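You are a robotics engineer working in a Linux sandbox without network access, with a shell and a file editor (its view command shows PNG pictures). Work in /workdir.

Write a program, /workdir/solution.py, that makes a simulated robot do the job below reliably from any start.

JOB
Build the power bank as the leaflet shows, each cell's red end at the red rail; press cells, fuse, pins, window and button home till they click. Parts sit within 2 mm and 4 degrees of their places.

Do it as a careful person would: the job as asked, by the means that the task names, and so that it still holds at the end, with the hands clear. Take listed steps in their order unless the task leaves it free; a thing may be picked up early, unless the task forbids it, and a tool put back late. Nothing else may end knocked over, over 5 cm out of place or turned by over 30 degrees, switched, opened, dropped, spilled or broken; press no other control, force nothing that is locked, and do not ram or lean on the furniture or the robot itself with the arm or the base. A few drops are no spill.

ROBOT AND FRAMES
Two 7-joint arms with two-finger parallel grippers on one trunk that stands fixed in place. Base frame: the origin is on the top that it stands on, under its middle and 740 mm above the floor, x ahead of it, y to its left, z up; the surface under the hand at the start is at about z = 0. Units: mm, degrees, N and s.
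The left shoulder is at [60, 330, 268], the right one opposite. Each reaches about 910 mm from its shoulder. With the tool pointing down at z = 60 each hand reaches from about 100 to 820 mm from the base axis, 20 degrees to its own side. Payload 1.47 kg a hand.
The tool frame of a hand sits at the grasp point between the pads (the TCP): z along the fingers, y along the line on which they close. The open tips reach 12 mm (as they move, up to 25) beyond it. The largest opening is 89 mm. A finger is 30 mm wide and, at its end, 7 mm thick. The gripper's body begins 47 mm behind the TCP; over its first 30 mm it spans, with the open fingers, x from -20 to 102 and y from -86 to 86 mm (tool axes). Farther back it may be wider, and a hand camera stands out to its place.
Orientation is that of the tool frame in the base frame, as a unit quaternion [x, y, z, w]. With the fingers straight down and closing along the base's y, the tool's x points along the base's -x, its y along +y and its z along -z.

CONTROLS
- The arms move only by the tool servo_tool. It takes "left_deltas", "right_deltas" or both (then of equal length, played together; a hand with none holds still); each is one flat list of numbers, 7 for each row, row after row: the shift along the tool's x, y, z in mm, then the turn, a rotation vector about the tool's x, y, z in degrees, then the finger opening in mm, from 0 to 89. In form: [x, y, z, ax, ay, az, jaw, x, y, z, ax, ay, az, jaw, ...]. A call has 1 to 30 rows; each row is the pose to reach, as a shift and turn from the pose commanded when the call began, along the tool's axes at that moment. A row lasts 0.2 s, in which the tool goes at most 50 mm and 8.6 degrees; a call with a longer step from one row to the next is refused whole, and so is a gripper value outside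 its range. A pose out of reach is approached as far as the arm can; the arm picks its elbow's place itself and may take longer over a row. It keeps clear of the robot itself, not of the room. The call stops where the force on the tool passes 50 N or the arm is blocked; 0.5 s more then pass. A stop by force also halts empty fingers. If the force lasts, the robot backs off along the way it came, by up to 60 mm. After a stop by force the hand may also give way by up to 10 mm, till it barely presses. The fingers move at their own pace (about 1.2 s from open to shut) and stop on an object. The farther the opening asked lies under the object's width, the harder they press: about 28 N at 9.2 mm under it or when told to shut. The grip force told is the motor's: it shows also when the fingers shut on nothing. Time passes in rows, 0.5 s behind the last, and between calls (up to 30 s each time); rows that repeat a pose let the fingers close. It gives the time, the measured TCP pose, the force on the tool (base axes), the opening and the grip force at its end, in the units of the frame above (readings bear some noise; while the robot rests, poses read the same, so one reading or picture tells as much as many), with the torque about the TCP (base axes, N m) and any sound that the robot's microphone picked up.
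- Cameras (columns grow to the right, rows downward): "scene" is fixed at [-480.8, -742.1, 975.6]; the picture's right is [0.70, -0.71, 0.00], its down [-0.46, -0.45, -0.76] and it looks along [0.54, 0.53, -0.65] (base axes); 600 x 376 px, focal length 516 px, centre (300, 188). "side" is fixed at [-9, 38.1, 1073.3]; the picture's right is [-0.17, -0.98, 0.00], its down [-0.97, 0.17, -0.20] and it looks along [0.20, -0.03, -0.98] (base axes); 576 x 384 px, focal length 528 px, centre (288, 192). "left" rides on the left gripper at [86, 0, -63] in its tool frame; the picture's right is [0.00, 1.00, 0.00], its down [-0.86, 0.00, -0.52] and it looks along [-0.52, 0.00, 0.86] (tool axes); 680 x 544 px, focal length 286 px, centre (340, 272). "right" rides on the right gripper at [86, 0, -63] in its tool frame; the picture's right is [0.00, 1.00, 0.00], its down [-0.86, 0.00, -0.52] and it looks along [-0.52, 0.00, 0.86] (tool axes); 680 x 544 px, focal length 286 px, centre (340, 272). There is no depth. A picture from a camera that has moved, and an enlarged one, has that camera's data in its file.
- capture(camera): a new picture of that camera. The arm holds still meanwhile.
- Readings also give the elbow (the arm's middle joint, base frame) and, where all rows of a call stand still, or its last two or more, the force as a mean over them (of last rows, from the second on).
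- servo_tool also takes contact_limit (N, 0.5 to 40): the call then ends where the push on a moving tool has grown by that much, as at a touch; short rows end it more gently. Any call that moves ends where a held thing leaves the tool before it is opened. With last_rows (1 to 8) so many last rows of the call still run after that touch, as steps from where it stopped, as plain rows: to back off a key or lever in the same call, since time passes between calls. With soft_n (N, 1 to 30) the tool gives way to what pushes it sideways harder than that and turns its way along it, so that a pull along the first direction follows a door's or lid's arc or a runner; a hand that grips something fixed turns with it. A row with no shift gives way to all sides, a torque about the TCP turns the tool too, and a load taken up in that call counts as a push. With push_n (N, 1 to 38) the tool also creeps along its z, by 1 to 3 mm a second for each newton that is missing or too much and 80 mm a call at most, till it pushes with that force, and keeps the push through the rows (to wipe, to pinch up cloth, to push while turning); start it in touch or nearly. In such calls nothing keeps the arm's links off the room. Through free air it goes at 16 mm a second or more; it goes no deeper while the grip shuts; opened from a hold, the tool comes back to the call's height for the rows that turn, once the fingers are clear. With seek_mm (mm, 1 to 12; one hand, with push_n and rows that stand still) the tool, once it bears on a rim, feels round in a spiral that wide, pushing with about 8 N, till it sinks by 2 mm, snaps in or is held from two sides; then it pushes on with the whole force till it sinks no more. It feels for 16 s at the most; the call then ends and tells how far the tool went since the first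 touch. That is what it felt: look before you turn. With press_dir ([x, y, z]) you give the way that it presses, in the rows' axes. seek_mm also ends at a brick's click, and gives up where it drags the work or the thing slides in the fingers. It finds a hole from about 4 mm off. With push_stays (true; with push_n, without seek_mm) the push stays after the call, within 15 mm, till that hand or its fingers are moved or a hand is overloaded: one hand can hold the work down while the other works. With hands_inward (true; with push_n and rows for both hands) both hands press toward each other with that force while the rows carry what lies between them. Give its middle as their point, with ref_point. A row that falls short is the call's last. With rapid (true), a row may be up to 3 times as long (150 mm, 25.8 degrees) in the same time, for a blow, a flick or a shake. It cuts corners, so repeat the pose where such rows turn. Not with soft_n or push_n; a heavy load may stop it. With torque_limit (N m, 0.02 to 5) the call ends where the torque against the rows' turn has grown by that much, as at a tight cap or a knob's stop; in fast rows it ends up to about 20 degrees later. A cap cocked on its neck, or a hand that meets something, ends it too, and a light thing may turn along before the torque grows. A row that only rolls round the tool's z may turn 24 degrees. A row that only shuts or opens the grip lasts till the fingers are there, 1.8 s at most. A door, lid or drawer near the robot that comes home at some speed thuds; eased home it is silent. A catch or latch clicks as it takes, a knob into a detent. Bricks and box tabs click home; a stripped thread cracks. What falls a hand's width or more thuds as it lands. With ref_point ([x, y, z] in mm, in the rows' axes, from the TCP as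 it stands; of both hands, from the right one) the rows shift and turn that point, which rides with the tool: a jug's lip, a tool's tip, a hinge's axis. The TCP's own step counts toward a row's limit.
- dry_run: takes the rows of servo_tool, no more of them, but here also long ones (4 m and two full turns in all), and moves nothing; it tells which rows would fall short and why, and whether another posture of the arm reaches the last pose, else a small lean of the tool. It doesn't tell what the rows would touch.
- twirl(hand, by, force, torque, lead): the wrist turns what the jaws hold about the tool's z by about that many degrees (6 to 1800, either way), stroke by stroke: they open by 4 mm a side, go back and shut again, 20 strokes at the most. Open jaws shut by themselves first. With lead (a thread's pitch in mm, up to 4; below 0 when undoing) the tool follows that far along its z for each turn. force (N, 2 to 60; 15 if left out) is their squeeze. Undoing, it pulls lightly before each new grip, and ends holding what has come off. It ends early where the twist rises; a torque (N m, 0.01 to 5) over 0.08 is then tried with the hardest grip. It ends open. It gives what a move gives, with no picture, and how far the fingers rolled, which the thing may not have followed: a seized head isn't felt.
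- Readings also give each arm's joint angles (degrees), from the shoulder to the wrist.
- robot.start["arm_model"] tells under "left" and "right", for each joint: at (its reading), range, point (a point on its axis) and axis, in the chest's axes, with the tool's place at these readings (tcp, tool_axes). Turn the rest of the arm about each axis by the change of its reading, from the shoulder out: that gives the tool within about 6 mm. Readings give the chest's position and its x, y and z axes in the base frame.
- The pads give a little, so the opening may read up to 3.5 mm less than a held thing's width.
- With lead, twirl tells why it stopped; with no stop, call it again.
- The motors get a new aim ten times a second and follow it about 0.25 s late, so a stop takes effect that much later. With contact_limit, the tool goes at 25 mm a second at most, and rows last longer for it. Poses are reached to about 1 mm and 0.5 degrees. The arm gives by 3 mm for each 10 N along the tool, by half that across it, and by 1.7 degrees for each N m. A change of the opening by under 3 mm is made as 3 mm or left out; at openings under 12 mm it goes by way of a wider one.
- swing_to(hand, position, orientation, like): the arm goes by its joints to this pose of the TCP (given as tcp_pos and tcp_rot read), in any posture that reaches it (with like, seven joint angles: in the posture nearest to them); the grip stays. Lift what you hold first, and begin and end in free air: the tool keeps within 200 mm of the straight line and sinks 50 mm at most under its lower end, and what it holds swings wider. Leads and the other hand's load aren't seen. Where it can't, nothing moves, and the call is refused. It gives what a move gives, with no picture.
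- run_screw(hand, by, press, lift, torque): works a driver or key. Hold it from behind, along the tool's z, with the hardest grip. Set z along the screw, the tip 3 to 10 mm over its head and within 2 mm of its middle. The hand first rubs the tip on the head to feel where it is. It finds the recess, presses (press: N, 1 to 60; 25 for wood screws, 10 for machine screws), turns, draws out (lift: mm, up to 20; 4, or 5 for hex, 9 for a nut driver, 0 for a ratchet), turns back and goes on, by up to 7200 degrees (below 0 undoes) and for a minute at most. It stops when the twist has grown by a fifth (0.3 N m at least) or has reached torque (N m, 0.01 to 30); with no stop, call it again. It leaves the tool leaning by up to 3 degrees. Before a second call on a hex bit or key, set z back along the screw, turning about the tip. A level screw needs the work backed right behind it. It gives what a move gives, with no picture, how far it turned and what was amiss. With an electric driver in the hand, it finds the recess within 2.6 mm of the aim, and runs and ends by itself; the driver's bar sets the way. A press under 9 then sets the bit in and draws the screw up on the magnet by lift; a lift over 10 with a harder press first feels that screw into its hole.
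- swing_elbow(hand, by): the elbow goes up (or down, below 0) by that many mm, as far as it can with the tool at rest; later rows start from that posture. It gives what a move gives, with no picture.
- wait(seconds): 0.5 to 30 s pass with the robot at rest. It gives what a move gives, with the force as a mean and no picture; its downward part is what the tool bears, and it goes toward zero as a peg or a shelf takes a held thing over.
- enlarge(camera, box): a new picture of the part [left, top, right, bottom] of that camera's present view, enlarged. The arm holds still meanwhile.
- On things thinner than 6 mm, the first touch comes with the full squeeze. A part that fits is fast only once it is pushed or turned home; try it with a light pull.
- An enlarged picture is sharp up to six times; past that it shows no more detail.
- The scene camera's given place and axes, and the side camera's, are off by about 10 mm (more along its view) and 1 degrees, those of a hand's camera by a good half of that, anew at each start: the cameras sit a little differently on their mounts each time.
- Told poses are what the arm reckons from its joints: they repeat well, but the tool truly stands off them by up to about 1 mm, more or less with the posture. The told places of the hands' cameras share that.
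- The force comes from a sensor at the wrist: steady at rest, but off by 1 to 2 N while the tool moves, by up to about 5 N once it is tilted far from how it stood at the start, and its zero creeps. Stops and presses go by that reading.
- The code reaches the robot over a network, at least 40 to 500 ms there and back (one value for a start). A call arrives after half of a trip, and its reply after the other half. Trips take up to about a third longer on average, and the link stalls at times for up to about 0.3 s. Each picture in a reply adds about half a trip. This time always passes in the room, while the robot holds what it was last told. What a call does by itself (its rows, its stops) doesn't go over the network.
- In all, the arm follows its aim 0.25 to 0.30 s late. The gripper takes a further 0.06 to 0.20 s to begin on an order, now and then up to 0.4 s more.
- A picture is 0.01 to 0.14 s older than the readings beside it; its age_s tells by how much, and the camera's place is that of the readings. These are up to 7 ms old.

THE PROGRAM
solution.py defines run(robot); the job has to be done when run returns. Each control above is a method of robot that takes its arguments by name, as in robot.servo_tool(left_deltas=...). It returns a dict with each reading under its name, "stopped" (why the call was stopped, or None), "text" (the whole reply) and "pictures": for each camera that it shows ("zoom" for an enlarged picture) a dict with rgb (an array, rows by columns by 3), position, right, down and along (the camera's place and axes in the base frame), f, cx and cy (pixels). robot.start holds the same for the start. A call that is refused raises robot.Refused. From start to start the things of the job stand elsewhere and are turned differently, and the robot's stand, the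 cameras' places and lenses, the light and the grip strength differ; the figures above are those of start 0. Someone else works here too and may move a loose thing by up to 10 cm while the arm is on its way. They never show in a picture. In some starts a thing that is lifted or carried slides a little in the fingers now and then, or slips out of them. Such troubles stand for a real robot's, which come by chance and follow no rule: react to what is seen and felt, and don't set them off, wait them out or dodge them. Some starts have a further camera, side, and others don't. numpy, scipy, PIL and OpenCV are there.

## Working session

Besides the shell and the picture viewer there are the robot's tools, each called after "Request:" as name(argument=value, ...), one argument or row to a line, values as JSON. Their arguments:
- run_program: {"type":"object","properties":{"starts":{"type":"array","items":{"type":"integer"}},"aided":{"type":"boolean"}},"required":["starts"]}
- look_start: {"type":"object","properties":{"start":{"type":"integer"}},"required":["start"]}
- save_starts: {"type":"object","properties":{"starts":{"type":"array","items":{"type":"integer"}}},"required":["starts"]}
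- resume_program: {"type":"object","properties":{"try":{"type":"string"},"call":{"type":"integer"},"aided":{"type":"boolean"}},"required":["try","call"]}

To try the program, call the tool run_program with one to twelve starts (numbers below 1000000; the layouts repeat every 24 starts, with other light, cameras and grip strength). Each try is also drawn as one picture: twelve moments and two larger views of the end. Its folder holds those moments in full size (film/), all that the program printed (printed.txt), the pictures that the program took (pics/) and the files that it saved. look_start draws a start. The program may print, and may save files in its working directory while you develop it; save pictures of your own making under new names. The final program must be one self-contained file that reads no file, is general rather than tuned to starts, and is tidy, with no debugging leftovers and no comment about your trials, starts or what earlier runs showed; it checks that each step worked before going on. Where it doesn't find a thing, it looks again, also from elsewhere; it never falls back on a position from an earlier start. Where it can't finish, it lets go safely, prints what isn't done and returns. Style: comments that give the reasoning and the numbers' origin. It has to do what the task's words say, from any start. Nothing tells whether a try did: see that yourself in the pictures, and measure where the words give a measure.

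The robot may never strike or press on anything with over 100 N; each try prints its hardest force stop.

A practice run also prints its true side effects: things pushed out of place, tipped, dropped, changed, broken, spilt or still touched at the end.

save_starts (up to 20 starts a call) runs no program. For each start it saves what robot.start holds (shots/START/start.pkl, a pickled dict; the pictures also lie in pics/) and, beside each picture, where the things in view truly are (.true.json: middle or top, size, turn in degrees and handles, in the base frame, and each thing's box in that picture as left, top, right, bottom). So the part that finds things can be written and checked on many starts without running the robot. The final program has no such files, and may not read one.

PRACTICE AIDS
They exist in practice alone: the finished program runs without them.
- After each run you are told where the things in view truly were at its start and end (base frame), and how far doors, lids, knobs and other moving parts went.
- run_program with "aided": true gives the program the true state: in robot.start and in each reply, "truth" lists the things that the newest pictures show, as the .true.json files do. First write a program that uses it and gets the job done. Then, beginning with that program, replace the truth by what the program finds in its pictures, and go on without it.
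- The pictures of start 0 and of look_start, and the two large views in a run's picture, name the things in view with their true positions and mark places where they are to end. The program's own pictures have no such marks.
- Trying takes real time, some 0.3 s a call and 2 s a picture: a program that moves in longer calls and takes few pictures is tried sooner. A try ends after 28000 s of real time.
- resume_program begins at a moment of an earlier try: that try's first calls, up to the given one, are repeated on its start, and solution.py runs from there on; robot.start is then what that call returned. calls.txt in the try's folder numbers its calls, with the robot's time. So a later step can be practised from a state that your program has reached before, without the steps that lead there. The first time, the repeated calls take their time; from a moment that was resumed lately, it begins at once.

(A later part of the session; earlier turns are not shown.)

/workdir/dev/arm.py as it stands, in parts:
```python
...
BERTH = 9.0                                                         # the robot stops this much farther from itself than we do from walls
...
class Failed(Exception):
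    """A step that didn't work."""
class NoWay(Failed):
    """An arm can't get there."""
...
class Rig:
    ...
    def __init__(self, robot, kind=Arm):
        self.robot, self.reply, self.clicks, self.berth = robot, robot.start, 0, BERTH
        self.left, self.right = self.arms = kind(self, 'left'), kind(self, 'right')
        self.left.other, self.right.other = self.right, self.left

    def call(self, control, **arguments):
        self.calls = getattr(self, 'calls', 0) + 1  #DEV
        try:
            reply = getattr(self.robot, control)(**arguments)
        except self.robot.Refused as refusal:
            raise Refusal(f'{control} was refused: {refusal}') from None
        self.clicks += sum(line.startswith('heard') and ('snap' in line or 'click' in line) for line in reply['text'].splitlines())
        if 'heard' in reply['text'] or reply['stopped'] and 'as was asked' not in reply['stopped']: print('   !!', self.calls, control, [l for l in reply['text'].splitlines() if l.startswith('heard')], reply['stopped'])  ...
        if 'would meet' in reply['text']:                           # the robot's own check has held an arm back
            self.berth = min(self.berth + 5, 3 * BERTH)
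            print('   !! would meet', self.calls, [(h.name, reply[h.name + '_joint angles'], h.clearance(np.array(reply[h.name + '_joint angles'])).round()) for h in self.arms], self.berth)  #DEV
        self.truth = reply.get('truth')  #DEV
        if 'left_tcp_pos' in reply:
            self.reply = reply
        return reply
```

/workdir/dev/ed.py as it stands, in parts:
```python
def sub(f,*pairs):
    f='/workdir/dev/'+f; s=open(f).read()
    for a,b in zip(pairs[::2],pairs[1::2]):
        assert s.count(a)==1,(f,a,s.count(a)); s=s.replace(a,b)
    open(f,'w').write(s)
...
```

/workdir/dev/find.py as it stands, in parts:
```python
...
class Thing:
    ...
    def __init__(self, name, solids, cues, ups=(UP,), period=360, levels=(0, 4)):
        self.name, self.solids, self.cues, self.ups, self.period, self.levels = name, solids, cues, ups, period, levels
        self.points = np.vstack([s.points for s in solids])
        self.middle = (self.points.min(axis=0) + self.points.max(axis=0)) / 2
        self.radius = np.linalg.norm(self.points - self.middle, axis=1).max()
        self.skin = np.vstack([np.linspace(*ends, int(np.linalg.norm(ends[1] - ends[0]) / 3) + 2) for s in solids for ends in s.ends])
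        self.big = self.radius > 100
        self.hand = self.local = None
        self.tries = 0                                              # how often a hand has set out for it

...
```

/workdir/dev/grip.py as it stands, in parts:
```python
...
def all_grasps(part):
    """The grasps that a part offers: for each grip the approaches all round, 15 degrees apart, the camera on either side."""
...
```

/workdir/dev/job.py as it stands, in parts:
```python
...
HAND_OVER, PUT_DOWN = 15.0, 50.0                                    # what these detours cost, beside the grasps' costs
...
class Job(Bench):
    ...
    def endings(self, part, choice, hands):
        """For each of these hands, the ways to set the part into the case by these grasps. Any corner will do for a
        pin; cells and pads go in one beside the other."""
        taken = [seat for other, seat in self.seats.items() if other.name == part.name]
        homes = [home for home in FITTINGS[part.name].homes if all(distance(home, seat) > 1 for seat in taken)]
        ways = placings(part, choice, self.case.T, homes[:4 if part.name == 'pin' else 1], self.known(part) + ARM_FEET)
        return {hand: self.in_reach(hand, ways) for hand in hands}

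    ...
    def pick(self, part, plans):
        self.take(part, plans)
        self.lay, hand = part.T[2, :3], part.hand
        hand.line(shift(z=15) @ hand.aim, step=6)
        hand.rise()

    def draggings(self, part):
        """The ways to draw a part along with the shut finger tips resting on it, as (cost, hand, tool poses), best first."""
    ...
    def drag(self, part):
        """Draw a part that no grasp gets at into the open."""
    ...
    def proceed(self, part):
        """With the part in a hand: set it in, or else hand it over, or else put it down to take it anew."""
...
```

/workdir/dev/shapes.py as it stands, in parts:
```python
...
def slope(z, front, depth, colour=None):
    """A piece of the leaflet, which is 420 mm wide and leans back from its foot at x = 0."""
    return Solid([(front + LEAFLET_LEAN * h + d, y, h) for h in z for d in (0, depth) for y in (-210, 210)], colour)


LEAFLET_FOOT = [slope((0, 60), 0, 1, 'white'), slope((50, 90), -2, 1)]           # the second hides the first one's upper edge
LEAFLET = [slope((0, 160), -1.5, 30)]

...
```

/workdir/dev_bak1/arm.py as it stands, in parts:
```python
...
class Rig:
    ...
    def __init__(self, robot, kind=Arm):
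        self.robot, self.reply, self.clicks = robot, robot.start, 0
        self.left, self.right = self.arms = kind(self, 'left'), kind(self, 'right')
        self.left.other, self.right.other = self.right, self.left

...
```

```bash
cd /workdir; sed -n 1,330p dev/job.py
```

```text
#IMPORTS
from grip import *
#END

ORDER = ['board', 'torch', 'fuse'] + 6 * ['cell'] + 2 * ['pad'] + ['lid'] + 4 * ['pin'] + ['window', 'button']      # the leaflet's
HAND_OVER, PUT_DOWN = 15.0, 50.0                                    # what these detours cost, beside the grasps' costs
PEEK = 14.0                                                         # so much wider the fingers stand till the camera has seen the part
NUDGES = [(0, 0), (0, 0), (0.7, 0), (-0.7, 0), (0, 0.7), (0, -0.7), (1.2, 0), (-1.2, 0)]     # mm beside a home, for one try after another
# The sides that a part may turn up when it is put down, if not just its top; from the slanted ones it keels over.
RESTS = {'pin': [(1, 0, 0), (-1, 0, 0), (1.2, 0, 1), (-1.2, 0, 1)], 'button': [(1, 0, 0), (-1, 0, 0), (1.2, 0, 1), (-1.2, 0, 1)],
         'cell': [(1, 0, 0), (-1, 0, 0)], 'fuse': [(0, 1, 0), (0, -1, 0), (0, 1.2, 1), (0, -1.2, 1)]}

# A grasp on a lying part, the tool's pose for it, and its pose at the part's home if it goes straight there.
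Plan = namedtuple('Plan', 'cost hand width local tool end')


class Slid(Failed):
    """The part has moved in the fingers, so that the plan for it is void."""


def holds(hand, width):
    """Whether the fingers stand as they do on a grip of that width; the pads may give a little."""
    return width - 2.5 < hand.gap < width + 1.2


def cramped(T):
    """By how many mm the homes of a case at T are nearer to the mast's bar or an arm's foot than an upright hand allows."""
    spots = apply(inv(T), [(55, 0, 0), (60, 330, 0), (60, -330, 0)])[:, :2]
    return ((112, 125, 125) - np.linalg.norm(np.maximum(np.abs(spots) - CORNERS[-1], 0), axis=1)).max()


class Job(Bench):
    """Builds the power bank."""

    def __init__(self, robot):
        super().__init__(robot)
        self.seats = {}                                             # the parts that are in, and their poses in the case
        self.tried_case = np.eye(4)                                 # where the case was at the last attempt to move it
        self.width = 0.0                                            # of the grip on the part that is held
        self.homeward = {}                                          # for each hand, its ways to set in the part that is next
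        self.lay = UP                                               # the side that this part had up when it was taken
        self.put_downs = 0                                          # how often it has been put down

    # ---- planning

    def obstacles(self, part):
        """All that the fingers must keep clear of."""
        return self.known(part) + ARM_FEET + [(LEAFLET, self.leaflet)]

    def walls(self, part):
        """What stands in the way of a part that lies down: the obstacles without the trays' floors."""
        return [(solids[solids in (PARTS_TRAY, LID_TRAY):], T) for solids, T in self.obstacles(part)]

    def efforts(self, hand, runs, **how):
        """How hard it is for the hand to go through each of these runs of poses; inf where it can't."""
        best = np.full(len(runs), np.inf)
        for first in range(0, len(runs), 40):
            cost, run, _ = hand.postures(runs[first:first + 40], tries=12, **{'other': np.array(PARKED[hand.other.name]), **how})
            np.minimum.at(best, first + run, 0.1 * cost)
        return best

    def in_reach(self, hand, ways):
        """The ways that this hand can go, with its effort added to their costs."""
        found = []
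        for width in {w.grasps.width for w in ways}:
            these = sorted((w for w in ways if w.grasps.width == width), key=lambda w: w.costs.min())[:120]
            tools, picking = [w.tools[w.costs.argmin()] for w in these], these[0].home is None
            runs = [run_to(T) if picking else [shift(z=50) @ T, T] for T in tools]
            efforts = self.efforts(hand, runs, jaw=opening(width) + PEEK * picking)
            found += [w._replace(costs=w.costs + effort) for w, effort in zip(these, efforts) if np.isfinite(effort)]
        return found

    def endings(self, part, choice, hands):
        """For each of these hands, the ways to set the part into the case by these grasps. Any corner will do for a
        pin; cells and pads go in one beside the other."""
        taken = [seat for other, seat in self.seats.items() if other.name == part.name]
        homes = [home for home in FITTINGS[part.name].homes if all(distance(home, seat) > 1 for seat in taken)]
        ways = placings(part, choice, self.case.T, homes[:4 if part.name == 'pin' else 1], self.known(part) + ARM_FEET)
        return {hand: self.in_reach(hand, ways) for hand in hands}

    def takings(self, part, giver, grasps):
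        """The grasps by which the other hand can take the part over from these and set it in, with each pair's cost."""
        return [(end.grasps, HAND_OVER + end.costs + end.grasps.costs + sharing(grasps, end.grasps))
                for end in self.homeward[giver.other] if gives(part, grasps) and upright(end.grasps)]

    def plans(self, part, detour):
        """The plans for taking up the part where it lies, the best first. detour: the cost of putting it down again."""
        useful = [grasps for grasps in all_grasps(part) if np.isfinite(detour) or gives(part, grasps)
                  or any(end.grasps is grasps for ends in self.homeward.values() for end in ends)]
        picks, plans = pickings(part, useful, self.obstacles(part)), []
        for hand in self.rig.arms:
            for pick in self.in_reach(hand, picks):
                onward = [(detour, None)] + [(end.costs, end) for end in self.homeward[hand] if end.grasps is pick.grasps]
                onward += [(costs.min(axis=1), None) for _, costs in self.takings(part, hand, pick.grasps)]
                costs, end = min(((pick.costs + costs, end) for costs, end in onward), key=lambda option: option[0].min())
                k = costs.argmin()
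                if np.isfinite(costs[k]):
                    plans.append(Plan(costs[k], hand, pick.grasps.width, pick.grasps.local[k], pick.tools[k], end and end.tools[k]))
        return sorted(plans, key=lambda plan: plan.cost)

    def outlook(self, part, T):
        """What it would cost to bring the part home if it lay at T."""
        before = part.hand, part.local
        part.put(T)
        plans = self.plans(part, np.inf)
        part.hand, part.local = before
        return plans[0].cost if plans else 3 * PUT_DOWN

    def set_out(self, part, plans):
        """Bring a hand over the part by the best plan that there is a way for. A posture from which the part can be
        carried home in a straight line comes first: that is low and gentle, and a swing is neither."""
        options = []
        for plan in plans[:10]:
            run = run_to(plan.tool)
            options.append((plan.cost + 4, plan, run))
            if plan.end is not None:
                run = run + [between(run[0], shift(z=50) @ plan.end, share) for share in np.linspace(0, 1, 8)]
                if np.isfinite(self.efforts(plan.hand, [run], jaw=opening(plan.width) + PEEK)[0]):
                    options.append((plan.cost, plan, run))
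        options.sort(key=lambda option: option[0])
        print('plan', [(round(float(c), 1), p.hand.name, round(float(p.width), 1), len(r)) for c, p, r in options[:5]], 'picks', len(plans), {h.name: len(e) for h, e in self.homeward.items()})  #DEV
        for _, plan, run in options[:8]:
            with contextlib.suppress(NoWay):
                plan.hand.other.park()
                plan.hand.rise()
                plan.hand.set_jaw(opening(plan.width) + PEEK)
                plan.hand.travel(run)
                return plan
        raise NoWay(f'no hand can get at the {part.name}')

    # ---- taking and letting go

    def note(self, what, hand):  #DEV
        brief(self.rig.reply, hand.name, f'{what} #{self.rig.calls}')  #DEV

    def close_on(self, part, hand, width, local):
        """Shut the hand on the part, which it then holds about as planned: the pads centre it and square it up."""
        truly = inv(hand.T) @ part.T
        hand.set_jaw(max(width - 3, 0) if part.name == 'pad' else 0)
        self.note('closed', hand)  #DEV
        if not holds(hand, width):
            hand.set_jaw(opening(width))
            raise Failed(f'the {hand.name} hand missed the {part.name}')
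        off = apply(truly, part.middle * (0, 0, 1)) - apply(local, part.middle * (0, 0, 1))
        part.hand, part.local, self.width = hand, shift(off[0], 0, off[2]) @ local, width
        hand.load = spheres_round(part)

    def let_go(self, part):
        hand = part.hand
        part.put(part.T)
        hand.load = []
        hand.set_jaw(opening(self.width))
        self.note('let go', hand)  #DEV
        hand.rise()

    def approach(self, hand, T, short=1.5, step=8.0):
        """Go to T, ready to stop at a touch; whether it got to within so many mm."""
        hand.line(T, step=step, contact_limit=5)
        self.note(f'approach {(inv(T) @ hand.T)[:3, 3]}', hand)  #DEV
        return distance(hand.T, T) < short

    def hover(self, part, hand):
        """Place the part once more from the posture in which the hand will meet it: the arm's errors differ with that."""
        pic, known = hand.picture(around(apply(part.T, part.points), 8)), self.known(part)
        prior = stiffness((0.8, 0.8, 0.4), np.array((0.5, 0.5, 1.5)) / (1 + part.radius / 50))
        merit, T = part.judge(part.T, [pic], prior, known, (2.5, 1.5, 0.8, 0.5))
        print('hover', part.name, round(merit, 2), offset_of(T, part.T) * (1, 1, 1, 57, 57, 57), 'lean', np.degrees(np.arccos(min(1, -hand.T[2, 2]))).round(), pic.name[:4])  #DEV
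        if merit < SURE:
            raise Failed(f'the {part.name} is not under the hand')
        part.put(T)

    def take(self, part, plans):
        """Close a hand on a lying part by one of these plans."""
        TAG[0] = 'pick_' + part.name  #DEV
        _, hand, width, local, tool, end = self.set_out(part, plans)
        print('grasp', hand.name, width, local[:3, 3], local[:3, 2])  #DEV
        part.put(tool @ local)                                      # a round part is turned about its axis to suit the grasp
        self.hover(part, hand)
        # A grasp that isn't the last may be as deep as the fingers get, which counts for much on a thin part.
        (high, tool), deeper = run_to(part.T @ inv(local)), 1.2 if end is None else 0
        hand.line(high @ shift(z=3), jaw=opening(width))
        if not (self.approach(hand, tool @ shift(z=-9)) and self.approach(hand, tool @ shift(z=deeper), 1.5 + deeper, step=3)):
            hand.line(high)
            raise Failed(f'the fingers met something at the {part.name}')
        self.close_on(part, hand, width, local)

    def pick(self, part, plans):
        self.take(part, plans)
        self.lay, hand = part.T[2, :3], part.hand
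        hand.line(shift(z=15) @ hand.aim, step=6)
        hand.rise()

    def draggings(self, part):
        """The ways to draw a part along with the shut finger tips resting on it, as (cost, hand, tool poses), best first."""
        things, walls, skin = self.obstacles(part), self.walls(part), apply(part.T, part.skin)
        middle = apply(part.T, part.solids[0].middle)
        spots = middle + lattice(6, 6, [50])
        spots[:, 2] -= [depth_to([(part.solids, part.T)], spot, -EZ[None])[0] for spot in spots]
        spots = sorted(spots[spots[:, 2] > spots[:, 2].max() - 1], key=lambda spot: np.linalg.norm(spot - middle))
        spots = spots[0], max(spots, key=lambda spot: gaps(spot[None, None], ARM_FEET, 60).min())
        tools = np.vstack([touching(spot) for spot in np.unique(spots, axis=0)])
        tools = tools[np.isfinite(crowding(shift(z=-1) @ tools, 0, things))]
        efforts = np.array([self.efforts(hand, [run_to(tool) for tool in tools], jaw=PEEK) for hand in self.rig.arms])
        options = []
        for angle in range(0, 360, 30) if np.isfinite(efforts).any() else ():
            steps = np.arange(0, 57, 4)[:, None] * turn(EZ, angle)[:, 0]
            room = gaps(skin + steps[:, None] + 0.7 * EZ, walls, 40).min(axis=0)
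            free = np.logical_and.accumulate(room > min(room[0], 0.5) - 0.5)
            k = max(np.nonzero(free)[0][3:], key=lambda k: room[k] - 0.1 * k, default=None)
            if k is None:
                continue
            costs = efforts + np.mean([crowding(shift(*step - EZ) @ tools, 0, things) for step in steps[:k + 1:2]], axis=0) + 10 * (1 + tools[:, 2, 2])
            if np.isfinite(costs).any():
                costs += self.outlook(part, shift(*steps[k]) @ part.T) - room[k] + self.random.uniform(0, 10 * part.tries)
                options += [(costs[h, i], self.rig.arms[h], [*run_to(tools[i]), shift(*steps[k]) @ tools[i]])
                            for h, i in zip(*np.unravel_index(np.argsort(costs, axis=None)[:3], costs.shape)) if np.isfinite(costs[h, i])]
        return sorted(options, key=lambda option: option[0])

    def drag(self, part):
        """Draw a part that no grasp gets at into the open."""
        TAG[0] = 'drag_' + part.name  #DEV
        for _, hand, run in self.draggings(part)[:8]:
            with contextlib.suppress(NoWay):
                hand.other.park()
                hand.rise()
                hand.set_jaw(PEEK)
                hand.travel(run)
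                break
        else:
            raise NoWay(f'no hand can get at the {part.name}')
        (_, tool, end), before = run, part.place
        print('drag', part.name, hand.name, round(_[0, 3]), (end - tool)[:3, 3], tool[:3, 2], tool[:3, 0])  #DEV
        self.hover(part, hand)
        tool, move = shift(*part.place - before) @ tool, (end - tool)[:3, 3]
        hand.line(shift(z=5) @ tool @ shift(z=-5), jaw=0)
        self.approach(hand, shift(z=4) @ tool)
        if self.bear_down(hand, shift(z=-3) @ tool, 0)[2, 3] > tool[2, 3] + 3:
            raise Failed(f'the fingers did not come to rest on the {part.name}')
        hand.line(shift(*move - 1.2 * EZ) @ hand.aim, step=4, contact_limit=12)            # 1.2 mm of give press with 4 N
        self.note('dragged', hand)  #DEV
        part.put(shift(*(hand.T - tool)[:2, 3]) @ part.T)
        hand.line(shift(z=10) @ hand.aim, step=5)
        self.survey()

    def check_hold(self, part, pic):
        """Set right where the part is in the fingers. It may have slid along the pads or turned between them."""
        hand, tool = part.hand, part.hand.T
        if not holds(hand, self.width):
            raise Failed(f'the {part.name} has slipped out')

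        def judged(T, mm, degrees):
            return part.judge(T, [pic], stiffness((mm, 0.1, mm), (0.4, degrees, 0.4), tool), (), (1.5, 1, 0.6, 0.5))

        told_truth(self, part, TAG[0])  #DEV
        merit, T = judged(part.T, 0.4, 1)
        pivot = tool @ shift(z=tip_reach(self.width) - 5)
        poses = [pivot @ spin(EY, a) @ inv(pivot) @ part.T for a in np.linspace(-1, 1, 13) * min(30, 900 / part.radius)]
        slides = lattice(10, 1) @ tool[:3, [0, 2, 1]].T
        other, slid = max((judged(T, 1.5, 4) for _, T in match(part.solids, poses, [pic], slides, 0.8)[:4]), key=lambda f: f[0])
        print('hold', part.name, round(merit, 2), (offset_of(inv(tool) @ T, part.local) * (1, 1, 1, 57, 57, 57))[::2 if 0 else 1][[0, 2, 4]], 'or', round(other, 2), (offset_of(inv(tool) @ slid, part.local) * (1, 1, 1, 57, 57, 57))[[0, 2, 4]], 'gap', hand.gap, pic.name[:4])  #DEV
        if other > merit + 0.25:
            part.put(slid, hand)
            hand.load = spheres_round(part)
            raise Slid(f'the {part.name} has slid in the fingers')
        part.put(T, hand)

    # ---- from hand to hand

    def meetings(self, part, taker):
        """Poses of the part in the air at which its holder and the other hand could both have it."""
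        side, ahead = part.hand.chain.side, part.local[2, :3]                              # ahead: the giver's z on the part
        half = np.degrees(np.arccos(np.clip(-ahead[2], -1, 1))) / 2
        across, middle = unit(ahead + EZ), unit(ahead - EZ) if half < 80 else EX
        pair = np.column_stack([np.cross(across, middle), across, middle])
        pitches = (0, -20, 20) if half < 80 else range(0, 360, 45)
        return [pose(turn(EZ, yaw) @ turn(EY, pitch) @ np.diag([side, -side, -1]) @ pair.T, (x, y, z))
                for x, y, z in ((300, 0, 110), (330, 0, 190)) for yaw in (0, -25, 25) for pitch in pitches]

    def hand_over(self, part, width, local):
        giver, taker = part.hand, part.hand.other
        TAG[0] = 'give_' + part.name  #DEV
        taker.park()
        taker.set_jaw(opening(width) + PEEK)
        poses = self.meetings(part, taker)
        efforts = self.efforts(giver, [[T @ inv(part.local)] for T in poses], floor=CLUTTER_TOP)
        efforts += self.efforts(taker, [[T @ inv(local) @ shift(z=-back) for back in (60, 0)] for T in poses], floor=CLUTTER_TOP, other=False)
        if np.isinf(efforts.min()):
            raise NoWay('the hands cannot meet')
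        giver.travel([poses[efforts.argmin()] @ inv(part.local)])
        self.check_hold(part, giver.picture(around(apply(part.T, part.points), 12)))
        taker.travel([part.T @ inv(local) @ shift(z=-back) for back in (60, 25, 0)], near=True)
        # The giver's fingers are large and well known: they show the taker's camera how the two arms' reckonings differ.
        tips = [s.placed(inv(part.local)) for s in fingers(round(giver.gap, 1))]
        T, pics = part.T, []
        for back in (60, 22):
            taker.line(T @ inv(local) @ shift(z=-back))
            pics.append(taker.picture(around(apply(T, part.points), 22)))
            pics[-1].screens.pop()
            if len(pics) == 1:
                T = match(part.solids + tips, [T], pics, lattice(8, 1.6) @ pics[0].T[:3, :3].T, 1.5)[0][1]
            T, share = fit(part.solids + tips, T, pics, stiffness(1.5, 0.5), middle=part.T)
            print('meet', round(share, 2), offset_of(T, part.T) * (1, 1, 1, 57, 57, 57))  #DEV
        seen, share = fit(part.solids, T, pics, stiffness(0.5, 1), (1.2, 0.8, 0.5), [(tips, T)])
        print('meet part', round(share, 2), offset_of(seen, T) * (1, 1, 1, 57, 57, 57))  #DEV
        if share < 0.25:
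            taker.line(taker.aim @ shift(z=-50))
            raise Failed(f'the {part.name} is not seen in the other hand')
        taker.set_jaw(opening(width))
        before = part.local, self.width
        try:
            if not self.approach(taker, seen @ inv(local), 2, step=5):
                raise Failed('the hands met too early')
            part.put(seen)
            self.close_on(part, taker, width, local)
        except Failed:
            part.hand, (part.local, self.width) = giver, before
            taker.line(taker.aim @ shift(z=-60))
            raise
        giver.load = []
        giver.set_jaw(before[1] + 16)
        giver.line(giver.aim @ shift(z=-70))
        self.note('given', taker)  #DEV

    def clearings(self, part):
        """The three spots, on the table or in a tray, that have the most room round them and are handy for both arms."""
        spots = lattice(400, 10) + (290, 0, 0)
        spots = spots[np.abs(spots[:, 0] - 290) < 95]
        spots[:, 2] = [self.level_at(spot) for spot in spots]
        merit = gaps(spots[:, None] + EZ, self.walls(part), part.radius + 35).min(axis=0) - 0.06 * np.linalg.norm(spots - (300, 0, 0), axis=1)
        found = []
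```

```bash
cd /workdir; sed -n 331,644p dev/job.py
```

```text
        for _ in range(3):
            found.append(spots[merit.argmax()])
            merit[np.linalg.norm(spots - found[-1], axis=1) < 70] = -np.inf
        return found

    def put_down(self, part):
        """Lay a held part down so that it can be taken anew by a better grasp."""
        hand, things, walls = part.hand, self.obstacles(part), self.walls(part)
        TAG[0] = 'put_' + part.name  #DEV
        held, ways = Grasps(self.width, part.local[None], np.zeros(1)), []
        for spot in self.clearings(part):
            for up, yaw in [(up, yaw) for up in (*RESTS.get(part.name, [UP]), self.lay) for yaw in range(0, 360, 30)]:
                T = pose(turn(EZ, yaw) @ resting(up)) @ shift(*-part.middle)
                T = shift(*spot - EZ * apply(T, part.points)[:, 2].min()) @ T
                room = gaps(apply(T, part.skin)[None] + EZ, walls, 10).min()
                if room > 2 and (found := settings(held, np.eye(4), T, 12, things, 55)):
                    ways.append(found._replace(costs=found.costs + 10 - room + angle_between(T, part.levelled(T, 0)) / 3))
        options = []
        for found in sorted(self.in_reach(hand, ways), key=lambda w: w.costs[0] + self.random.uniform(0, 6))[:30]:
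            if len(options) < 8 or min(options)[0] > found.costs[0] + PUT_DOWN:
                rest = part.levelled(found.home, apply(found.home, part.points)[:, 2].min())
                options.append((found.costs[0] + self.outlook(part, rest), len(options), shift(z=found.drops[0] - 0.5) @ found.tools[0]))
        tools = [tool for *_, tool in sorted(options)[:4]]
        print('put down', part.name, len(ways), [(round(float(c)), t[:3, 3].round().tolist()) for c, _, t in sorted(options)[:3]])  #DEV
        hand.other.park()
        tool = tools[hand.travel_any([[self.above(hand, tool), tool] for tool in tools])]
        self.check_hold(part, hand.picture(around(apply(part.T, part.points), 12)))
        self.approach(hand, tool)
        self.put_downs += 1
        self.let_go(part)

    # ---- into the case

    def above(self, hand, tool):
        """The pose straight over this one in which the hand and its load clear everything on the table."""
        return shift(z=CLUTTER_TOP + 12 - hand.lowest(tool)) @ tool

    def move_case(self):
        """Slide the case the least way to where a hand can come straight down on all its homes."""
        case, things = self.case, self.obstacles(self.case)
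        self.inspect(case)
        rim = np.vstack([np.linspace(*ends, 50) for ends in box((-104, 104), (-41, 41), (3, 9)).ends])
        goals = [shift(*step) @ case.T @ spin(EZ, angle) for step in lattice(100, 10) for angle in (0, -12, 12, -24, 24)]
        costs = [max(cramped(T) + 20, 0) + 0.1 * distance(T, case.T) + 0.3 * angle_between(T, case.T) for T in goals]
        options = []
        for k in np.argsort(costs)[:250]:
            room = gaps(np.array([apply(between(case.T, goals[k], share), rim) for share in np.linspace(0, 1, 7)]), things, 20).min(axis=0)
            if room.min() > min(room[0], 2) - 0.5 and cramped(goals[k]) < cramped(case.T) - 5:
                options.append((costs[k] + 20 - room[-1], k))
        picks = pickings(case, all_grasps(case), things)
        for _, k in sorted(options)[:6]:
            plans = []
            for hand in self.rig.arms:
                for pick in self.in_reach(hand, picks):
                    ends = goals[k] @ np.linalg.inv(pick.grasps.local)
                    sums = pick.costs + crowding(ends, pick.grasps.width, things)
                    i = sums.argmin()
                    cost = sums[i] + self.efforts(hand, [[pick.tools[i], ends[i]]], jaw=89)[0]
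                    plans += [Plan(cost, hand, pick.grasps.width, pick.grasps.local[i], pick.tools[i], ends[i])] * bool(np.isfinite(cost))
            if plans:
                print('move case', round(cramped(case.T)), round(cramped(goals[k])), (goals[k] - case.T)[:3, 3], round(angle_between(goals[k], case.T)))  #DEV
                self.take(case, sorted(plans, key=lambda plan: plan.cost))
                hand, end = case.hand, goals[k] @ inv(case.local)
                try:
                    hand.servo([shift(z=1.5) @ T for T in hand.steps(hand.aim, end, 5)], contact_limit=15)
                    self.approach(hand, shift(z=-1.5) @ hand.aim)
                finally:
                    self.let_go(case)
                return self.inspect(case)

    def sight_case(self, pic, near=False):
        """Set the case's pose right by this picture. It is light, and every push shifts it by some mm. A near picture
        shows too little of it to tell more than a fine shift."""
        case, known = self.case, self.known(self.case)
        if near:
            merit, T = case.judge(case.T, [pic], stiffness((0.6, 0.6, 0.3), 0.05), known)
        else:
            poses = [case.T @ spin(EZ, a) for a in (0, -2, 2)]
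            starts = case.T, match(case.solids, poses, [pic], lattice(9, 1.5), 1.5, known)[0][1]
            merit, T = max((case.judge(T, [pic], stiffness((3, 3, 0.8), (0.15, 0.15, 2)), known) for T in starts), key=lambda f: f[0])
        print('case', 'near' * near, round(merit, 2), (offset_of(T, case.T) * (1, 1, 1, 57, 57, 57))[[0, 1, 2, 5]], pic.name[:4])  #DEV
        if merit < (0.3 if near else SURE):
            raise Failed('the case is not where it was')
        case.put(T)

    def bear_down(self, hand, goal, force):
        """Lower the hand to the goal, or till a part clicks or pushes back with that force, and ease off there.
        The arm gives sideways under a load, so each step takes back how far it has slid and yields to the drag."""
        clicks, idle = self.rig.clicks, hand.read('force')
        self.approach(hand, goal, step=2.5)
        for _ in range(24 if force else 0):
            push, missing = hand.read('force') - idle, (goal - hand.T)[:3, 3]
            print('   push', -missing, push)  #DEV
            if self.rig.clicks > clicks or push[2] > force or missing[2] > -0.7:
                break
            dx, dy, _ = 0.7 * missing + 0.1 * push
            hand.servo([shift(dx, dy, -1.5) @ hand.aim], bearing=True)
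        deepest = hand.T
        for _ in range(5):
            push = hand.read('force') - idle
            if push[2] < 3:
                break
            hand.servo([shift(*push * (0.15, 0.15, 0.4)) @ hand.aim], bearing=True)        # the arm's own give
            print('   ease', (hand.T - deepest)[:3, 3], (hand.aim - hand.T)[:3, 3], hand.read('force') - idle)  #DEV
        hand.aim = hand.T
        return deepest

    def install(self, part, seat, drop):
        """Carry the part over its home, look at both in one picture, and set it in."""
        hand, fitting = part.hand, FITTINGS[part.name]
        TAG[0] = 'set_' + part.name  #DEV

        def tool(height):
            return self.case.T @ shift(z=height) @ seat @ inv(part.local)

        hand.other.park()
        high = self.above(hand, tool(0))
        aside = self.case.T[:3, 1] * 95 * np.sign(self.case.T[:3, 1] @ (1, hand.chain.side, 0)) * (part.name == 'lid')    # it would hide the case
        hand.travel_any([[shift(*side * aside) @ high, high, tool(drop)] for side in ((1, -1, 0.5, -0.5) if aside.any() else (0,))])
        pic = hand.picture(around(np.vstack([apply(t.T, t.points) for t in (self.case, part)]), 8))
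        self.check_hold(part, pic)
        self.sight_case(pic)
        hand.line(self.above(hand, tool(0)))
        clicks = self.rig.clicks
        for nudge in NUDGES:
            if not self.approach(hand, tool(fitting.entry + 6)):
                raise Failed(f'the {part.name} met something over the case')
            pic = hand.picture(around(apply(part.T, part.points), 22))
            self.check_hold(part, pic)
            if part.name != 'lid':
                self.sight_case(pic, near=True)
            aside = shift(*self.case.T[:3, :2] @ nudge)
            hand.line(aside @ tool(fitting.entry + 2.5))
            deepest = self.bear_down(hand, aside @ tool(drop if drop else -1), fitting.force)
            over = (inv(self.case.T) @ deepest @ part.local - seat)[:3, 3]
            print('set', part.name, 'nudge', nudge, 'drop', round(drop, 1), 'over', over)  #DEV
            if self.rig.clicks > clicks or over[2] < max(drop + 1.2, fitting.sunk):
                break
            hand.line(shift(z=fitting.entry + 5 - over[2]) @ hand.aim)
        else:
            raise Failed(f'the {part.name} does not go in')
        self.let_go(part)
        self.finish(part, seat, hand, self.rig.clicks > clicks)

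    def press(self, part, seat, hand):
        """Press the part with the shut finger tips, which stand side by side along the case. Returns the hand that did."""
        x, y, z = seat[:3, 3]
        outward = 2 * np.sign(x) * (part.name == 'pin')             # the lid's side is higher than the pin
        top = (x + outward, y, z + FITTINGS[part.name].top + tip_reach(0))
        runs = [run_to(self.case.T @ pose(down(yaw), top)) for yaw in (90, -90)]
        efforts = np.array([self.efforts(h, runs, jaw=0) for h in (hand, hand.other)]) + [[0], [20]]
        hand, (high, tool) = (hand, hand.other)[efforts.argmin() // 2], runs[efforts.argmin() % 2]
        hand.other.park()
        hand.set_jaw(0)
        hand.travel([high, tool])
        hand.line(shift(z=FITTINGS[part.name].entry + 5) @ tool)
        self.bear_down(hand, shift(z=-2.5) @ tool, 32)
        hand.line(shift(z=8) @ hand.aim, step=8)
        hand.rise()
        return hand

    def at_home(self, part, seat, pics, height=0.0):
        """How well the pictures show the part at its seat, or up to that high over it."""
        known = self.known(part)
        starts = [self.case.T @ shift(z=z) @ seat for z in np.arange(0, height + 1, 2)]
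        merit, T = max((part.judge(T, pics, stiffness(0.5, 1.5), known, (1.5, 1, 0.6, 0.5)) for T in starts), key=lambda f: f[0])
        print('home', part.name, round(merit, 2), offset_of(inv(self.case.T) @ T, seat) * (1, 1, 1, 57, 57, 57), pics[-1].name[:4])  #DEV
        return merit

    def review(self, part, seat, hand, height=0.0):
        """Look whether a part that was let go is at its seat: from where the hand is and, if in doubt, from two sides."""
        TAG[0] = 'ver_' + part.name  #DEV
        part.put(self.case.T @ seat)
        hand.open_wide()
        pic = hand.picture(around(apply(self.case.T, self.case.points), 8))
        if part.name != 'lid':                                      # it hides the case
            self.sight_case(pic)
        if self.at_home(part, seat, [pic], height) < GOOD and self.at_home(part, seat, self.close_ups(part.place, part.radius + 20), height) < GOOD - 0.1:
            raise Failed(f'the {part.name} is not at its place')

    def finish(self, part, seat, hand, clicked):
        """See that the part sits right, and press it till it clicks if it is of that kind."""
        fitting = FITTINGS[part.name]
        for _ in range(3):
            if clicked or not fitting.top:
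                break
            self.review(part, seat, hand, fitting.sunk)
            clicks = self.rig.clicks
            hand = self.press(part, seat, hand)
            clicked = self.rig.clicks > clicks
        if fitting.top and not clicked:
            raise Failed(f'the {part.name} does not click')
        self.review(part, seat, hand)
        self.seat(part, seat)

    def seat(self, part, seat):
        """Count the part as a piece of the case or, with no seat, as a loose thing again."""
        if seat is None:
            part.put(self.case.T @ self.seats.pop(part))
            self.things.append(part)
        else:
            self.seats[part] = seat
            self.things.remove(part)
        self.case.solids = CASE + [s.placed(T, 1.0 if p.name == 'lid' else 0.3) for p, T in self.seats.items() for s in p.solids]

    def audit(self):
        """Before the lid hides them: see that the parts that only lie in the case are still at their places."""
        TAG[0] = 'audit'  #DEV
        pics = self.close_ups(self.case.place, 90)
        self.sight_case(pics[-1])
        for part, seat in list(self.seats.items()):
            if not FITTINGS[part.name].top:
                self.seat(part, None)
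                if self.at_home(part, seat, pics) < GOOD and self.at_home(part, seat, self.close_ups(part.place, part.radius + 20)) < GOOD - 0.1:
                    raise Failed(f'the {part.name} has left its place')
                self.seat(part, seat)

    # ---- the whole job

    def proceed(self, part):
        """With the part in a hand: set it in, or else hand it over, or else put it down to take it anew."""
        hand, held = part.hand, Grasps(self.width, part.local[None], np.zeros(1))
        ends = sorted(self.endings(part, [held], [hand])[hand], key=lambda end: end.costs[0])[:3]
        takings = sorted(self.takings(part, hand, held), key=lambda taking: taking[1].min())[:2]
        options = [(end.costs[0], self.install, (end.home, end.drops[0])) for end in ends]
        options += [(costs.min(), self.hand_over, (grasps.width, grasps.local[costs.argmin()])) for grasps, costs in takings]
        options.append((PUT_DOWN * (1 + self.put_downs), self.put_down, ()))
        if self.put_downs > 4: raise RuntimeError('put downs')  #DEV
        for cost, step, arguments in sorted(options, key=lambda option: option[0]):
            if np.isfinite(cost) and part.hand is hand:
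                print('proceed', step.__name__, round(cost, 1))  #DEV
                with contextlib.suppress(NoWay):
                    return step(part, *arguments)
        raise Failed(f'there is no way on with the {part.name}')

    def missing(self):
        """The names of the parts that aren't in yet, in their order."""
        names = list(ORDER)
        for part in self.seats:
            names.remove(part.name)
        return names

    def advance(self):
        """Do the next thing that brings a part nearer to its home."""
        part = next((thing for thing in self.things if thing.hand), None)
        if self.case.local is None:
            raise Failed('the case is not to be seen')
        if part is None:
            name = self.missing()[0]
            if cramped(self.case.T) > 0 and distance(self.case.T, self.tried_case) > 20:
                self.tried_case = self.case.T
                self.move_case()
            if name == 'lid':
                self.audit()
            seen = [thing for thing in self.things if thing.name == name and thing.local is not None]
            if not seen:
                raise Failed(f'no {name} is to be seen')
            part = min(seen, key=lambda thing: thing.tries)
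            part.tries += 1
            self.inspect(part)
            self.homeward = self.endings(part, all_grasps(part), self.rig.arms)
            if not any(self.homeward.values()):
                raise Failed(f'no hand gets to the home of the {part.name}')
            plans = self.plans(part, PUT_DOWN * (1 + self.put_downs))
            if not plans or part.tries in (3, 6):                    # grasps that have failed twice won't do better now
                self.drag(part)
                part.tries -= not plans
                return
            self.pick(part, plans)
            part.tries = -1                                         # once it is in the open, it keeps its turn
        self.proceed(part)

    def recover(self, failures):
        """Lift the hands clear and find out anew where everything is."""
        for thing in self.things:
            if thing.hand and not holds(thing.hand, self.width):
                thing.hand.load = []
                thing.put(None)
        for hand in self.rig.arms:
            hand.rise()
        self.survey(min(20 * failures, 50), self.missing()[0])

    def fit_next(self):
        """Bring one more part to its home, whatever it takes."""
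        self.put_downs, self.rig.berth, failures, count = 0, BERTH, 0, len(self.seats)
        amiss = False
        for _ in range(30):
            try:
                if amiss:
                    self.recover(failures - 1)
                amiss = False
                self.advance()
            except Slid as failure:
                print('SLID', failure)  #DEV
            except Failed as failure:
                print('FAILED', failure)  #DEV
                failures += 1
                if failures > 6:
                    raise
                amiss = True
            if len(self.seats) > count:
                return
        raise Failed('no headway')

    def build(self):
        self.calibrate()
        self.survey()
        while self.missing():
            self.fit_next()


def run(robot):
    job = Job(robot)
    job.build()
```

```bash
cd /workdir; cat dev/ed.py dev/sm.py; cat /tmp/w3.py; ls dev/found | head -60 | tr '\n' ' '; cat dev/tf.py
```

```text
def sub(f,*pairs):
    f='/workdir/dev/'+f; s=open(f).read()
    for a,b in zip(pairs[::2],pairs[1::2]):
        assert s.count(a)==1,(f,a,s.count(a)); s=s.replace(a,b)
    open(f,'w').write(s)
def between(f,start,end,new):
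    f='/workdir/dev/'+f; s=open(f).read(); assert s.count(start)==1,(start,s.count(start)); i=s.index(start); j=s.index(end,i+1) if end else len(s)
    open(f,'w').write(s[:i]+new+s[j:])
# sm.py run... : one line a step
import sys,re,glob
for run in [d for a in sys.argv[1:] for d in sorted(glob.glob(f'/workdir/runs/{a}*'))]:
    log=re.sub(r'np.float64\(([^)]*)\)',r'\1',open(run+'/log.txt').read()); print('#',run.split('/')[-1], re.findall(r'FAILED.*',log.split('==== ')[0]) or '')
    for b in log.split('==== ')[1:]:
        h=b.split(); o=f'{h[0]} {h[1][:3]} c{h[3]}:'; mx=0; n=0
        for l in b.splitlines()[1:]:
            w=l.split(); f=[float(x) for x in re.findall(r'-?\d+\.\d*',l)]
            if not w: continue
            if w[0]=='push': mx=max(mx,f[5]); n+=1; last=f; continue
            if n: o+=f' ({n}:{mx:.0f}N z{last[2]:.1f}'+(f' xy{max(abs(last[0]),abs(last[1])):.0f}' if max(abs(last[0]),abs(last[1]))>1.5 else '')+')'; n=mx=0
            if w[0]=='inspect': o+=f' i{f[0]*100:.0f}'
            elif w[0]=='plan': o+=' '+re.findall(r"'(.)",l)[0].upper()+f'{f[0]:.0f}'
            elif w[0]=='hover' and f[0]<.7: o+=f' hov{f[0]*100:.0f}'
            elif w[0]=='proceed' and w[1]!='install': o+=' '+w[1].upper()
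            elif w[0]=='hold' and (f[0]<.55 or f[4]>f[0]+.06): o+=f' hold{f[0]*100:.0f}/{f[4]*100:.0f}[{f[5]:.0f},{f[6]:.0f},{f[7]:.0f}]{w[-1]}'
            elif w[0]=='case' and (f[0]<.55 or max(abs(f[1]),abs(f[2]))>2.5): o+=f' case{f[0]*100:.0f}[{f[1]:.0f},{f[2]:.0f}]'
            elif w[0]=='set': o+=f' o{f[-1]:.1f}'
            elif w[0]=='home' and f[0]<.72: o+=f' home{f[0]*100:.0f}{w[-1]}'
            elif w[0]=='!!': o+=' *' if "['heard: snap'] None" in l else ' !!'+l[6:150]
            elif w[0] in('FAILED','SLID','gone','Traceback','SWING','MEMORY'): o+=' <'+l[:60].strip()+'>' if w[0]!='SWING' else ''
        print(o[:int(__import__('os').environ.get('W',420))])
import sys,time; sys.path.insert(0,'/workdir/dev')
from dv import *
RUN={2:'015',**{k:'016' for k in (1,3,4,5,6,7,8,9,10,11,12)},**{k:'017' for k in (0,13,14,15,16)},**{k:'019' for k in (17,18,19)},**{k:'027' for k in (20,21,22,23)}}
def slope(z,front,colour=None): return Solid([(front+LEAFLET_LEAN*h+d,y,h) for h in z for d in (0,1) for y in (-210,210)],colour)
LEAF=[slope((0,60),0,'white'),slope((50,90),-2)]
def one(n):
    pics=[lp(f) for f in sorted(glob.glob(f'/workdir/runs/{RUN[n]}_start{n}/p*sur.png'))][:4]; t0=time.time()
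    poses = [shift(420,-90) @ spin(EZ, a) for a in np.arange(-6, 6.1, 0.5)]
    shifts = np.array([(x, y, 0) for x in np.arange(-30, 31, 1.5) for y in range(-135, 136, 3)])
    r=match(LEAF, poses, pics, shifts, 1.5); s,T=r[0]
    alt=[a for a,V in r if abs(V[0,3]-T[0,3])>4][:1]
    print(n,round(s,2),np.round(alt,2),T[:2,3],np.degrees(np.arctan2(T[1,0],T[0,0])).round(1),round(time.time()-t0),flush=True)
    im=mosaic(pics,0,(380,470),(-380,280),0.8)
    for y in np.arange(-210,211,7):
        p=apply(T,(0,y,0)); im[int(np.clip((470-p[0])*.8,0,70)),int((280-p[1])*.8)]=(255,0,255)
    cv2.putText(im,str(n),(5,15),0,.5,(255,255,0),1); pickle.dump(T,open(f'/workdir/dev/found/leaf{n}.pkl','wb')); return im
from multiprocessing import Pool
cv2.setNumThreads(1)
with Pool(2) as p: show(p.map(one,range(24),1),3)
0.pkl 1.pkl 10.pkl 11.pkl 12.pkl 13.pkl 14.pkl 15.pkl 16.pkl 17.pkl 18.pkl 19.pkl 2.pkl 20.pkl 21.pkl 22.pkl 23.pkl 3.pkl 4.pkl 5.pkl 6.pkl 7.pkl 8.pkl 9.pkl leaf0.pkl leaf1.pkl leaf10.pkl leaf11.pkl leaf12.pkl leaf13.pkl leaf14.pkl leaf15.pkl leaf16.pkl leaf17.pkl leaf18.pkl leaf19.pkl leaf2.pkl leaf20.pkl leaf21.pkl leaf22.pkl leaf23.pkl leaf3.pkl leaf4.pkl leaf5.pkl leaf6.pkl leaf7.pkl leaf8.pkl leaf9.pkl from dv import *
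import find
from find import *
import time
NAMES={'case':'power bank case','lid':'power bank lid','pad':'cell pad','cell':'round cell','pin':'corner pin','torch':'torch module','fuse':'flat fuse','board':'socket board'}
def one(run,n):
    pics=[lp(f) for f in sorted(glob.glob(f'/workdir/runs/{run}_start{n}/p*sur.png'))][:4]
    B=Bench.__new__(Bench); B.things=all_things(); B.doubts=[]; B.leaflet=load(f'/workdir/dev/found/leaf{n}.pkl'); B.case,*B.trays=B.things[:3]; tr=truth(n); t0=time.time(); out=f'{n}: '; L=[]
    find.print=lambda *a: L.append(a)
    B.search(pics,B.things)
    for name in dict.fromkeys(t.name for t in B.things):
        group=[t for t in B.things if t.name==name]; got=[t for t in group if t.T is not None]
        err=[min([np.linalg.norm(t.place-x['centre']) for x in tr if x['name']==NAMES.get(name)] or [0]) for t in got]
        if name=='pin': err=sorted(err)[:3]
        sc=[l[2] for l in L if l[:2]==('found',name)]; no=[l[2] for l in L if l[:2]==('  not',name) and all(np.linalg.norm(l[3]-t.T[:3,3])>25 for t in got)]
        out+=f"{name[:3]} {100*min(sc or [0]):.0f}"+(f"/{100*max(no):.0f}" if no else '')+(f" e{max(err):.0f}" if got and max(err)>3 else '')+(' MISSING' if len(got)<len(group) else '')+'; '
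    print(out,round(time.time()-t0),flush=True)
    pickle.dump([(t.name,t.T) for t in B.things],open(f'/workdir/dev/found/{n}.pkl','wb'))
if __name__=='__main__':
    from multiprocessing import Pool
    def f(a): one(*a.split(':')[:1],int(a.split(':')[1]))
    cv2.setNumThreads(1)
    with Pool(2) as p: p.map(f,sys.argv[1:],1)
```

```bash
cd /workdir/dev; export OMP_NUM_THREADS=1 OPENBLAS_NUM_THREADS=1; cat > /tmp/e.py <<'EOF'
import sys; sys.path.insert(0,'/workdir/dev')
from ed import *
sub('shapes.py',"LEAFLET = [slope((0, 160), -1.5, 30)]","LEAFLET = [slope((0, 160), -3, 30)]                                  # its place is known to about 3 mm")
sub('arm.py',"self.robot, self.reply, self.clicks, self.berth = robot, robot.start, 0, BERTH","self.robot, self.reply, self.clicks = robot, robot.start, 0\n        self.berth, self.balks = BERTH, 0                           # balks: how often the robot has held an arm back from itself",
"""        if 'would meet' in reply['text']:                           # the robot's own check has held an arm back
            self.berth = min(self.berth + 5, 3 * BERTH)
""","""        if 'would meet' in reply['text']:
            self.balks += 1
            self.berth += 4
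""")
sub('job.py',"""            self.homeward = self.endings(part, all_grasps(part), self.rig.arms)
            if not any(self.homeward.values()):
                raise Failed(f'no hand gets to the home of the {part.name}')
            plans = self.plans(part, PUT_DOWN * (1 + self.put_downs))
            if not plans or part.tries in (3, 6):                    # grasps that have failed twice won't do better now
                self.drag(part)
                part.tries -= not plans
                return
            self.pick(part, plans)
            part.tries = -1                                         # once it is in the open, it keeps its turn
        self.proceed(part)
""","""            if not self.fetch(part):
                return
            part.tries = -1                                         # once it is in the open, it keeps its turn
        self.proceed(part)
""",
"""    def advance(self):
""","""    def fetch(self, part):
        \"\"\"Take the part up or else drag it into the open; whether it is held. The arms keep a wide berth of the robot's
        body, unless the part lies too near to it for that.\"\"\"
        for berth in (BERTH, 0):
            self.rig.berth = berth + 4 * self.rig.balks
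            self.homeward = self.endings(part, all_grasps(part), self.rig.arms)
            if not any(self.homeward.values()):
                continue
            plans = self.plans(part, PUT_DOWN * (1 + self.put_downs))
            stuck = not plans or part.misses % 3 == 2               # grasps that have failed twice won't do better now
            if stuck and (options := self.draggings(part)):
                part.misses += bool(plans)
                self.drag(part, options)
                return False
            if plans:
                part.misses += 1
                self.pick(part, plans)
                part.misses = 0
                return True
        raise NoWay(f'no hand can bring the {part.name} home')

    def advance(self):
""",
"""    def drag(self, part):""","""    def drag(self, part, options):""",
"""in self.draggings(part)[:8]:""","""in options[:8]:""",
"self.put_downs, self.rig.berth, failures, count = 0, BERTH, 0, len(self.seats)","self.put_downs, self.rig.berth, self.rig.balks, failures, count = 0, BERTH, 0, 0, len(self.seats)")
sub('find.py',"        self.tries = 0                                              # how often a hand has set out for it","        self.tries = self.misses = 0                                # how often it was its turn, and how often a grasp failed")
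EOF
python3 /tmp/e.py; timeout 500 python3 /tmp/w3.py; python3 mk.py
```

```text
1 0.58 [0.31] [ 421.5 -102. ] 5.0 1
0 0.53 [0.41] [426. -84.] 2.5 2
2 0.55 [0.25] [ 433.5 -111. ] 0.0 2
3 0.4 [0.38] [408.  -6.] -3.0 1
5 0.49 [0.32] [415.5 -27. ] 0.0 1
4 0.44 [0.25] [ 427.5 -186. ] -2.5 2
7 0.48 [0.28] [411. -45.] 0.0 1
6 0.46 [0.4] [424.5 -39. ] 0.0 2
8 0.54 [0.41] [417. -60.] -4.0 1
9 0.6 [0.31] [414. -90.] 0.5 2
10 0.4 [0.31] [421.5 -18. ] -1.0 1
11 0.51 [0.27] [ 408. -108.] 0.0 1
12 0.52 [0.37] [433.5 -66. ] 1.5 1
13 0.62 [0.21] [421.5 -30. ] -4.0 2
14 0.46 [0.29] [429. -24.] -1.5 2
15 0.57 [0.26] [ 414. -126.] -0.5 2
16 0.51 [0.41] [430.5   9. ] -3.0 1
17 0.52 [0.44] [402. -48.] 0.5 2
18 0.55 [0.47] [436.5 -54. ] 0.0 2
19 0.47 [0.29] [427.5 -81. ] -2.5 1
20 0.52 [0.48] [ 418.5 -117. ] 4.0 1
21 0.63 [0.34] [426. -78.] 1.5 2
22 0.42 [0.4] [ 399. -105.] 0.5 2
23 0.54 [0.32] [ 412.5 -108. ] -3.5 2multiprocessing.pool.RemoteTraceback: 
"""
Traceback (most recent call last):
  File "/tmp/w3.py", line 15, in one
    p=apply(T,(0,y,0)); im[int(np.clip((470-p[0])*.8,0,70)),int((280-p[1])*.8)]=(255,0,255)
                        ~~^^^^^^^^^^^^^^^^^^^^^^^^^^^^^^^^^^^^^^^^^^^^^^^^^^^^^
IndexError: index 540 is out of bounds for axis 1 with size 528
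"""

The above exception was the direct cause of the following exception:

Traceback (most recent call last):
  File "/tmp/w3.py", line 19, in <module>
    with Pool(2) as p: show(p.map(one,range(24),1),3)
                            ~~~~~^^^^^^^^^^^^^^^^^
IndexError: index 540 is out of bounds for axis 1 with size 528
```

```bash
cd /workdir/dev; export OMP_NUM_THREADS=1 OPENBLAS_NUM_THREADS=1; sed -i 's/int((280-p\[1\])\*.8)\]/int(np.clip((280-p[1])*.8,0,527))]/' /tmp/w3.py; timeout 500 python3 /tmp/w3.py >/dev/null; (timeout 400 python3 dry.py 23 0 2>&1 | tail -5)
```

```text
23 boa:r21 tor:r23 fus:l76r44ph cel:r34 cel:l21 cel:l18 cel:l17 cel:l16 cel:l17 pad:l30 pad:l14 lid:l9N pin:r104l36ph pin:r40h pin:l88r44ph pin:l75r38ph win:r40 but:r16 end:   swings 138 t 92 
0 boa:l18l22C tor:r70l16p fus:l104l50ph cel:l20 cel:l18 cel:l17 cel:l17 cel:r24 cel:l19 pad:l47 pad:l15 lid:l10 pin:l10 pin:l39hDD pin:r48hN pin:r86r44ph win:l22 but:l4 end:   swings 125 t 106 
```

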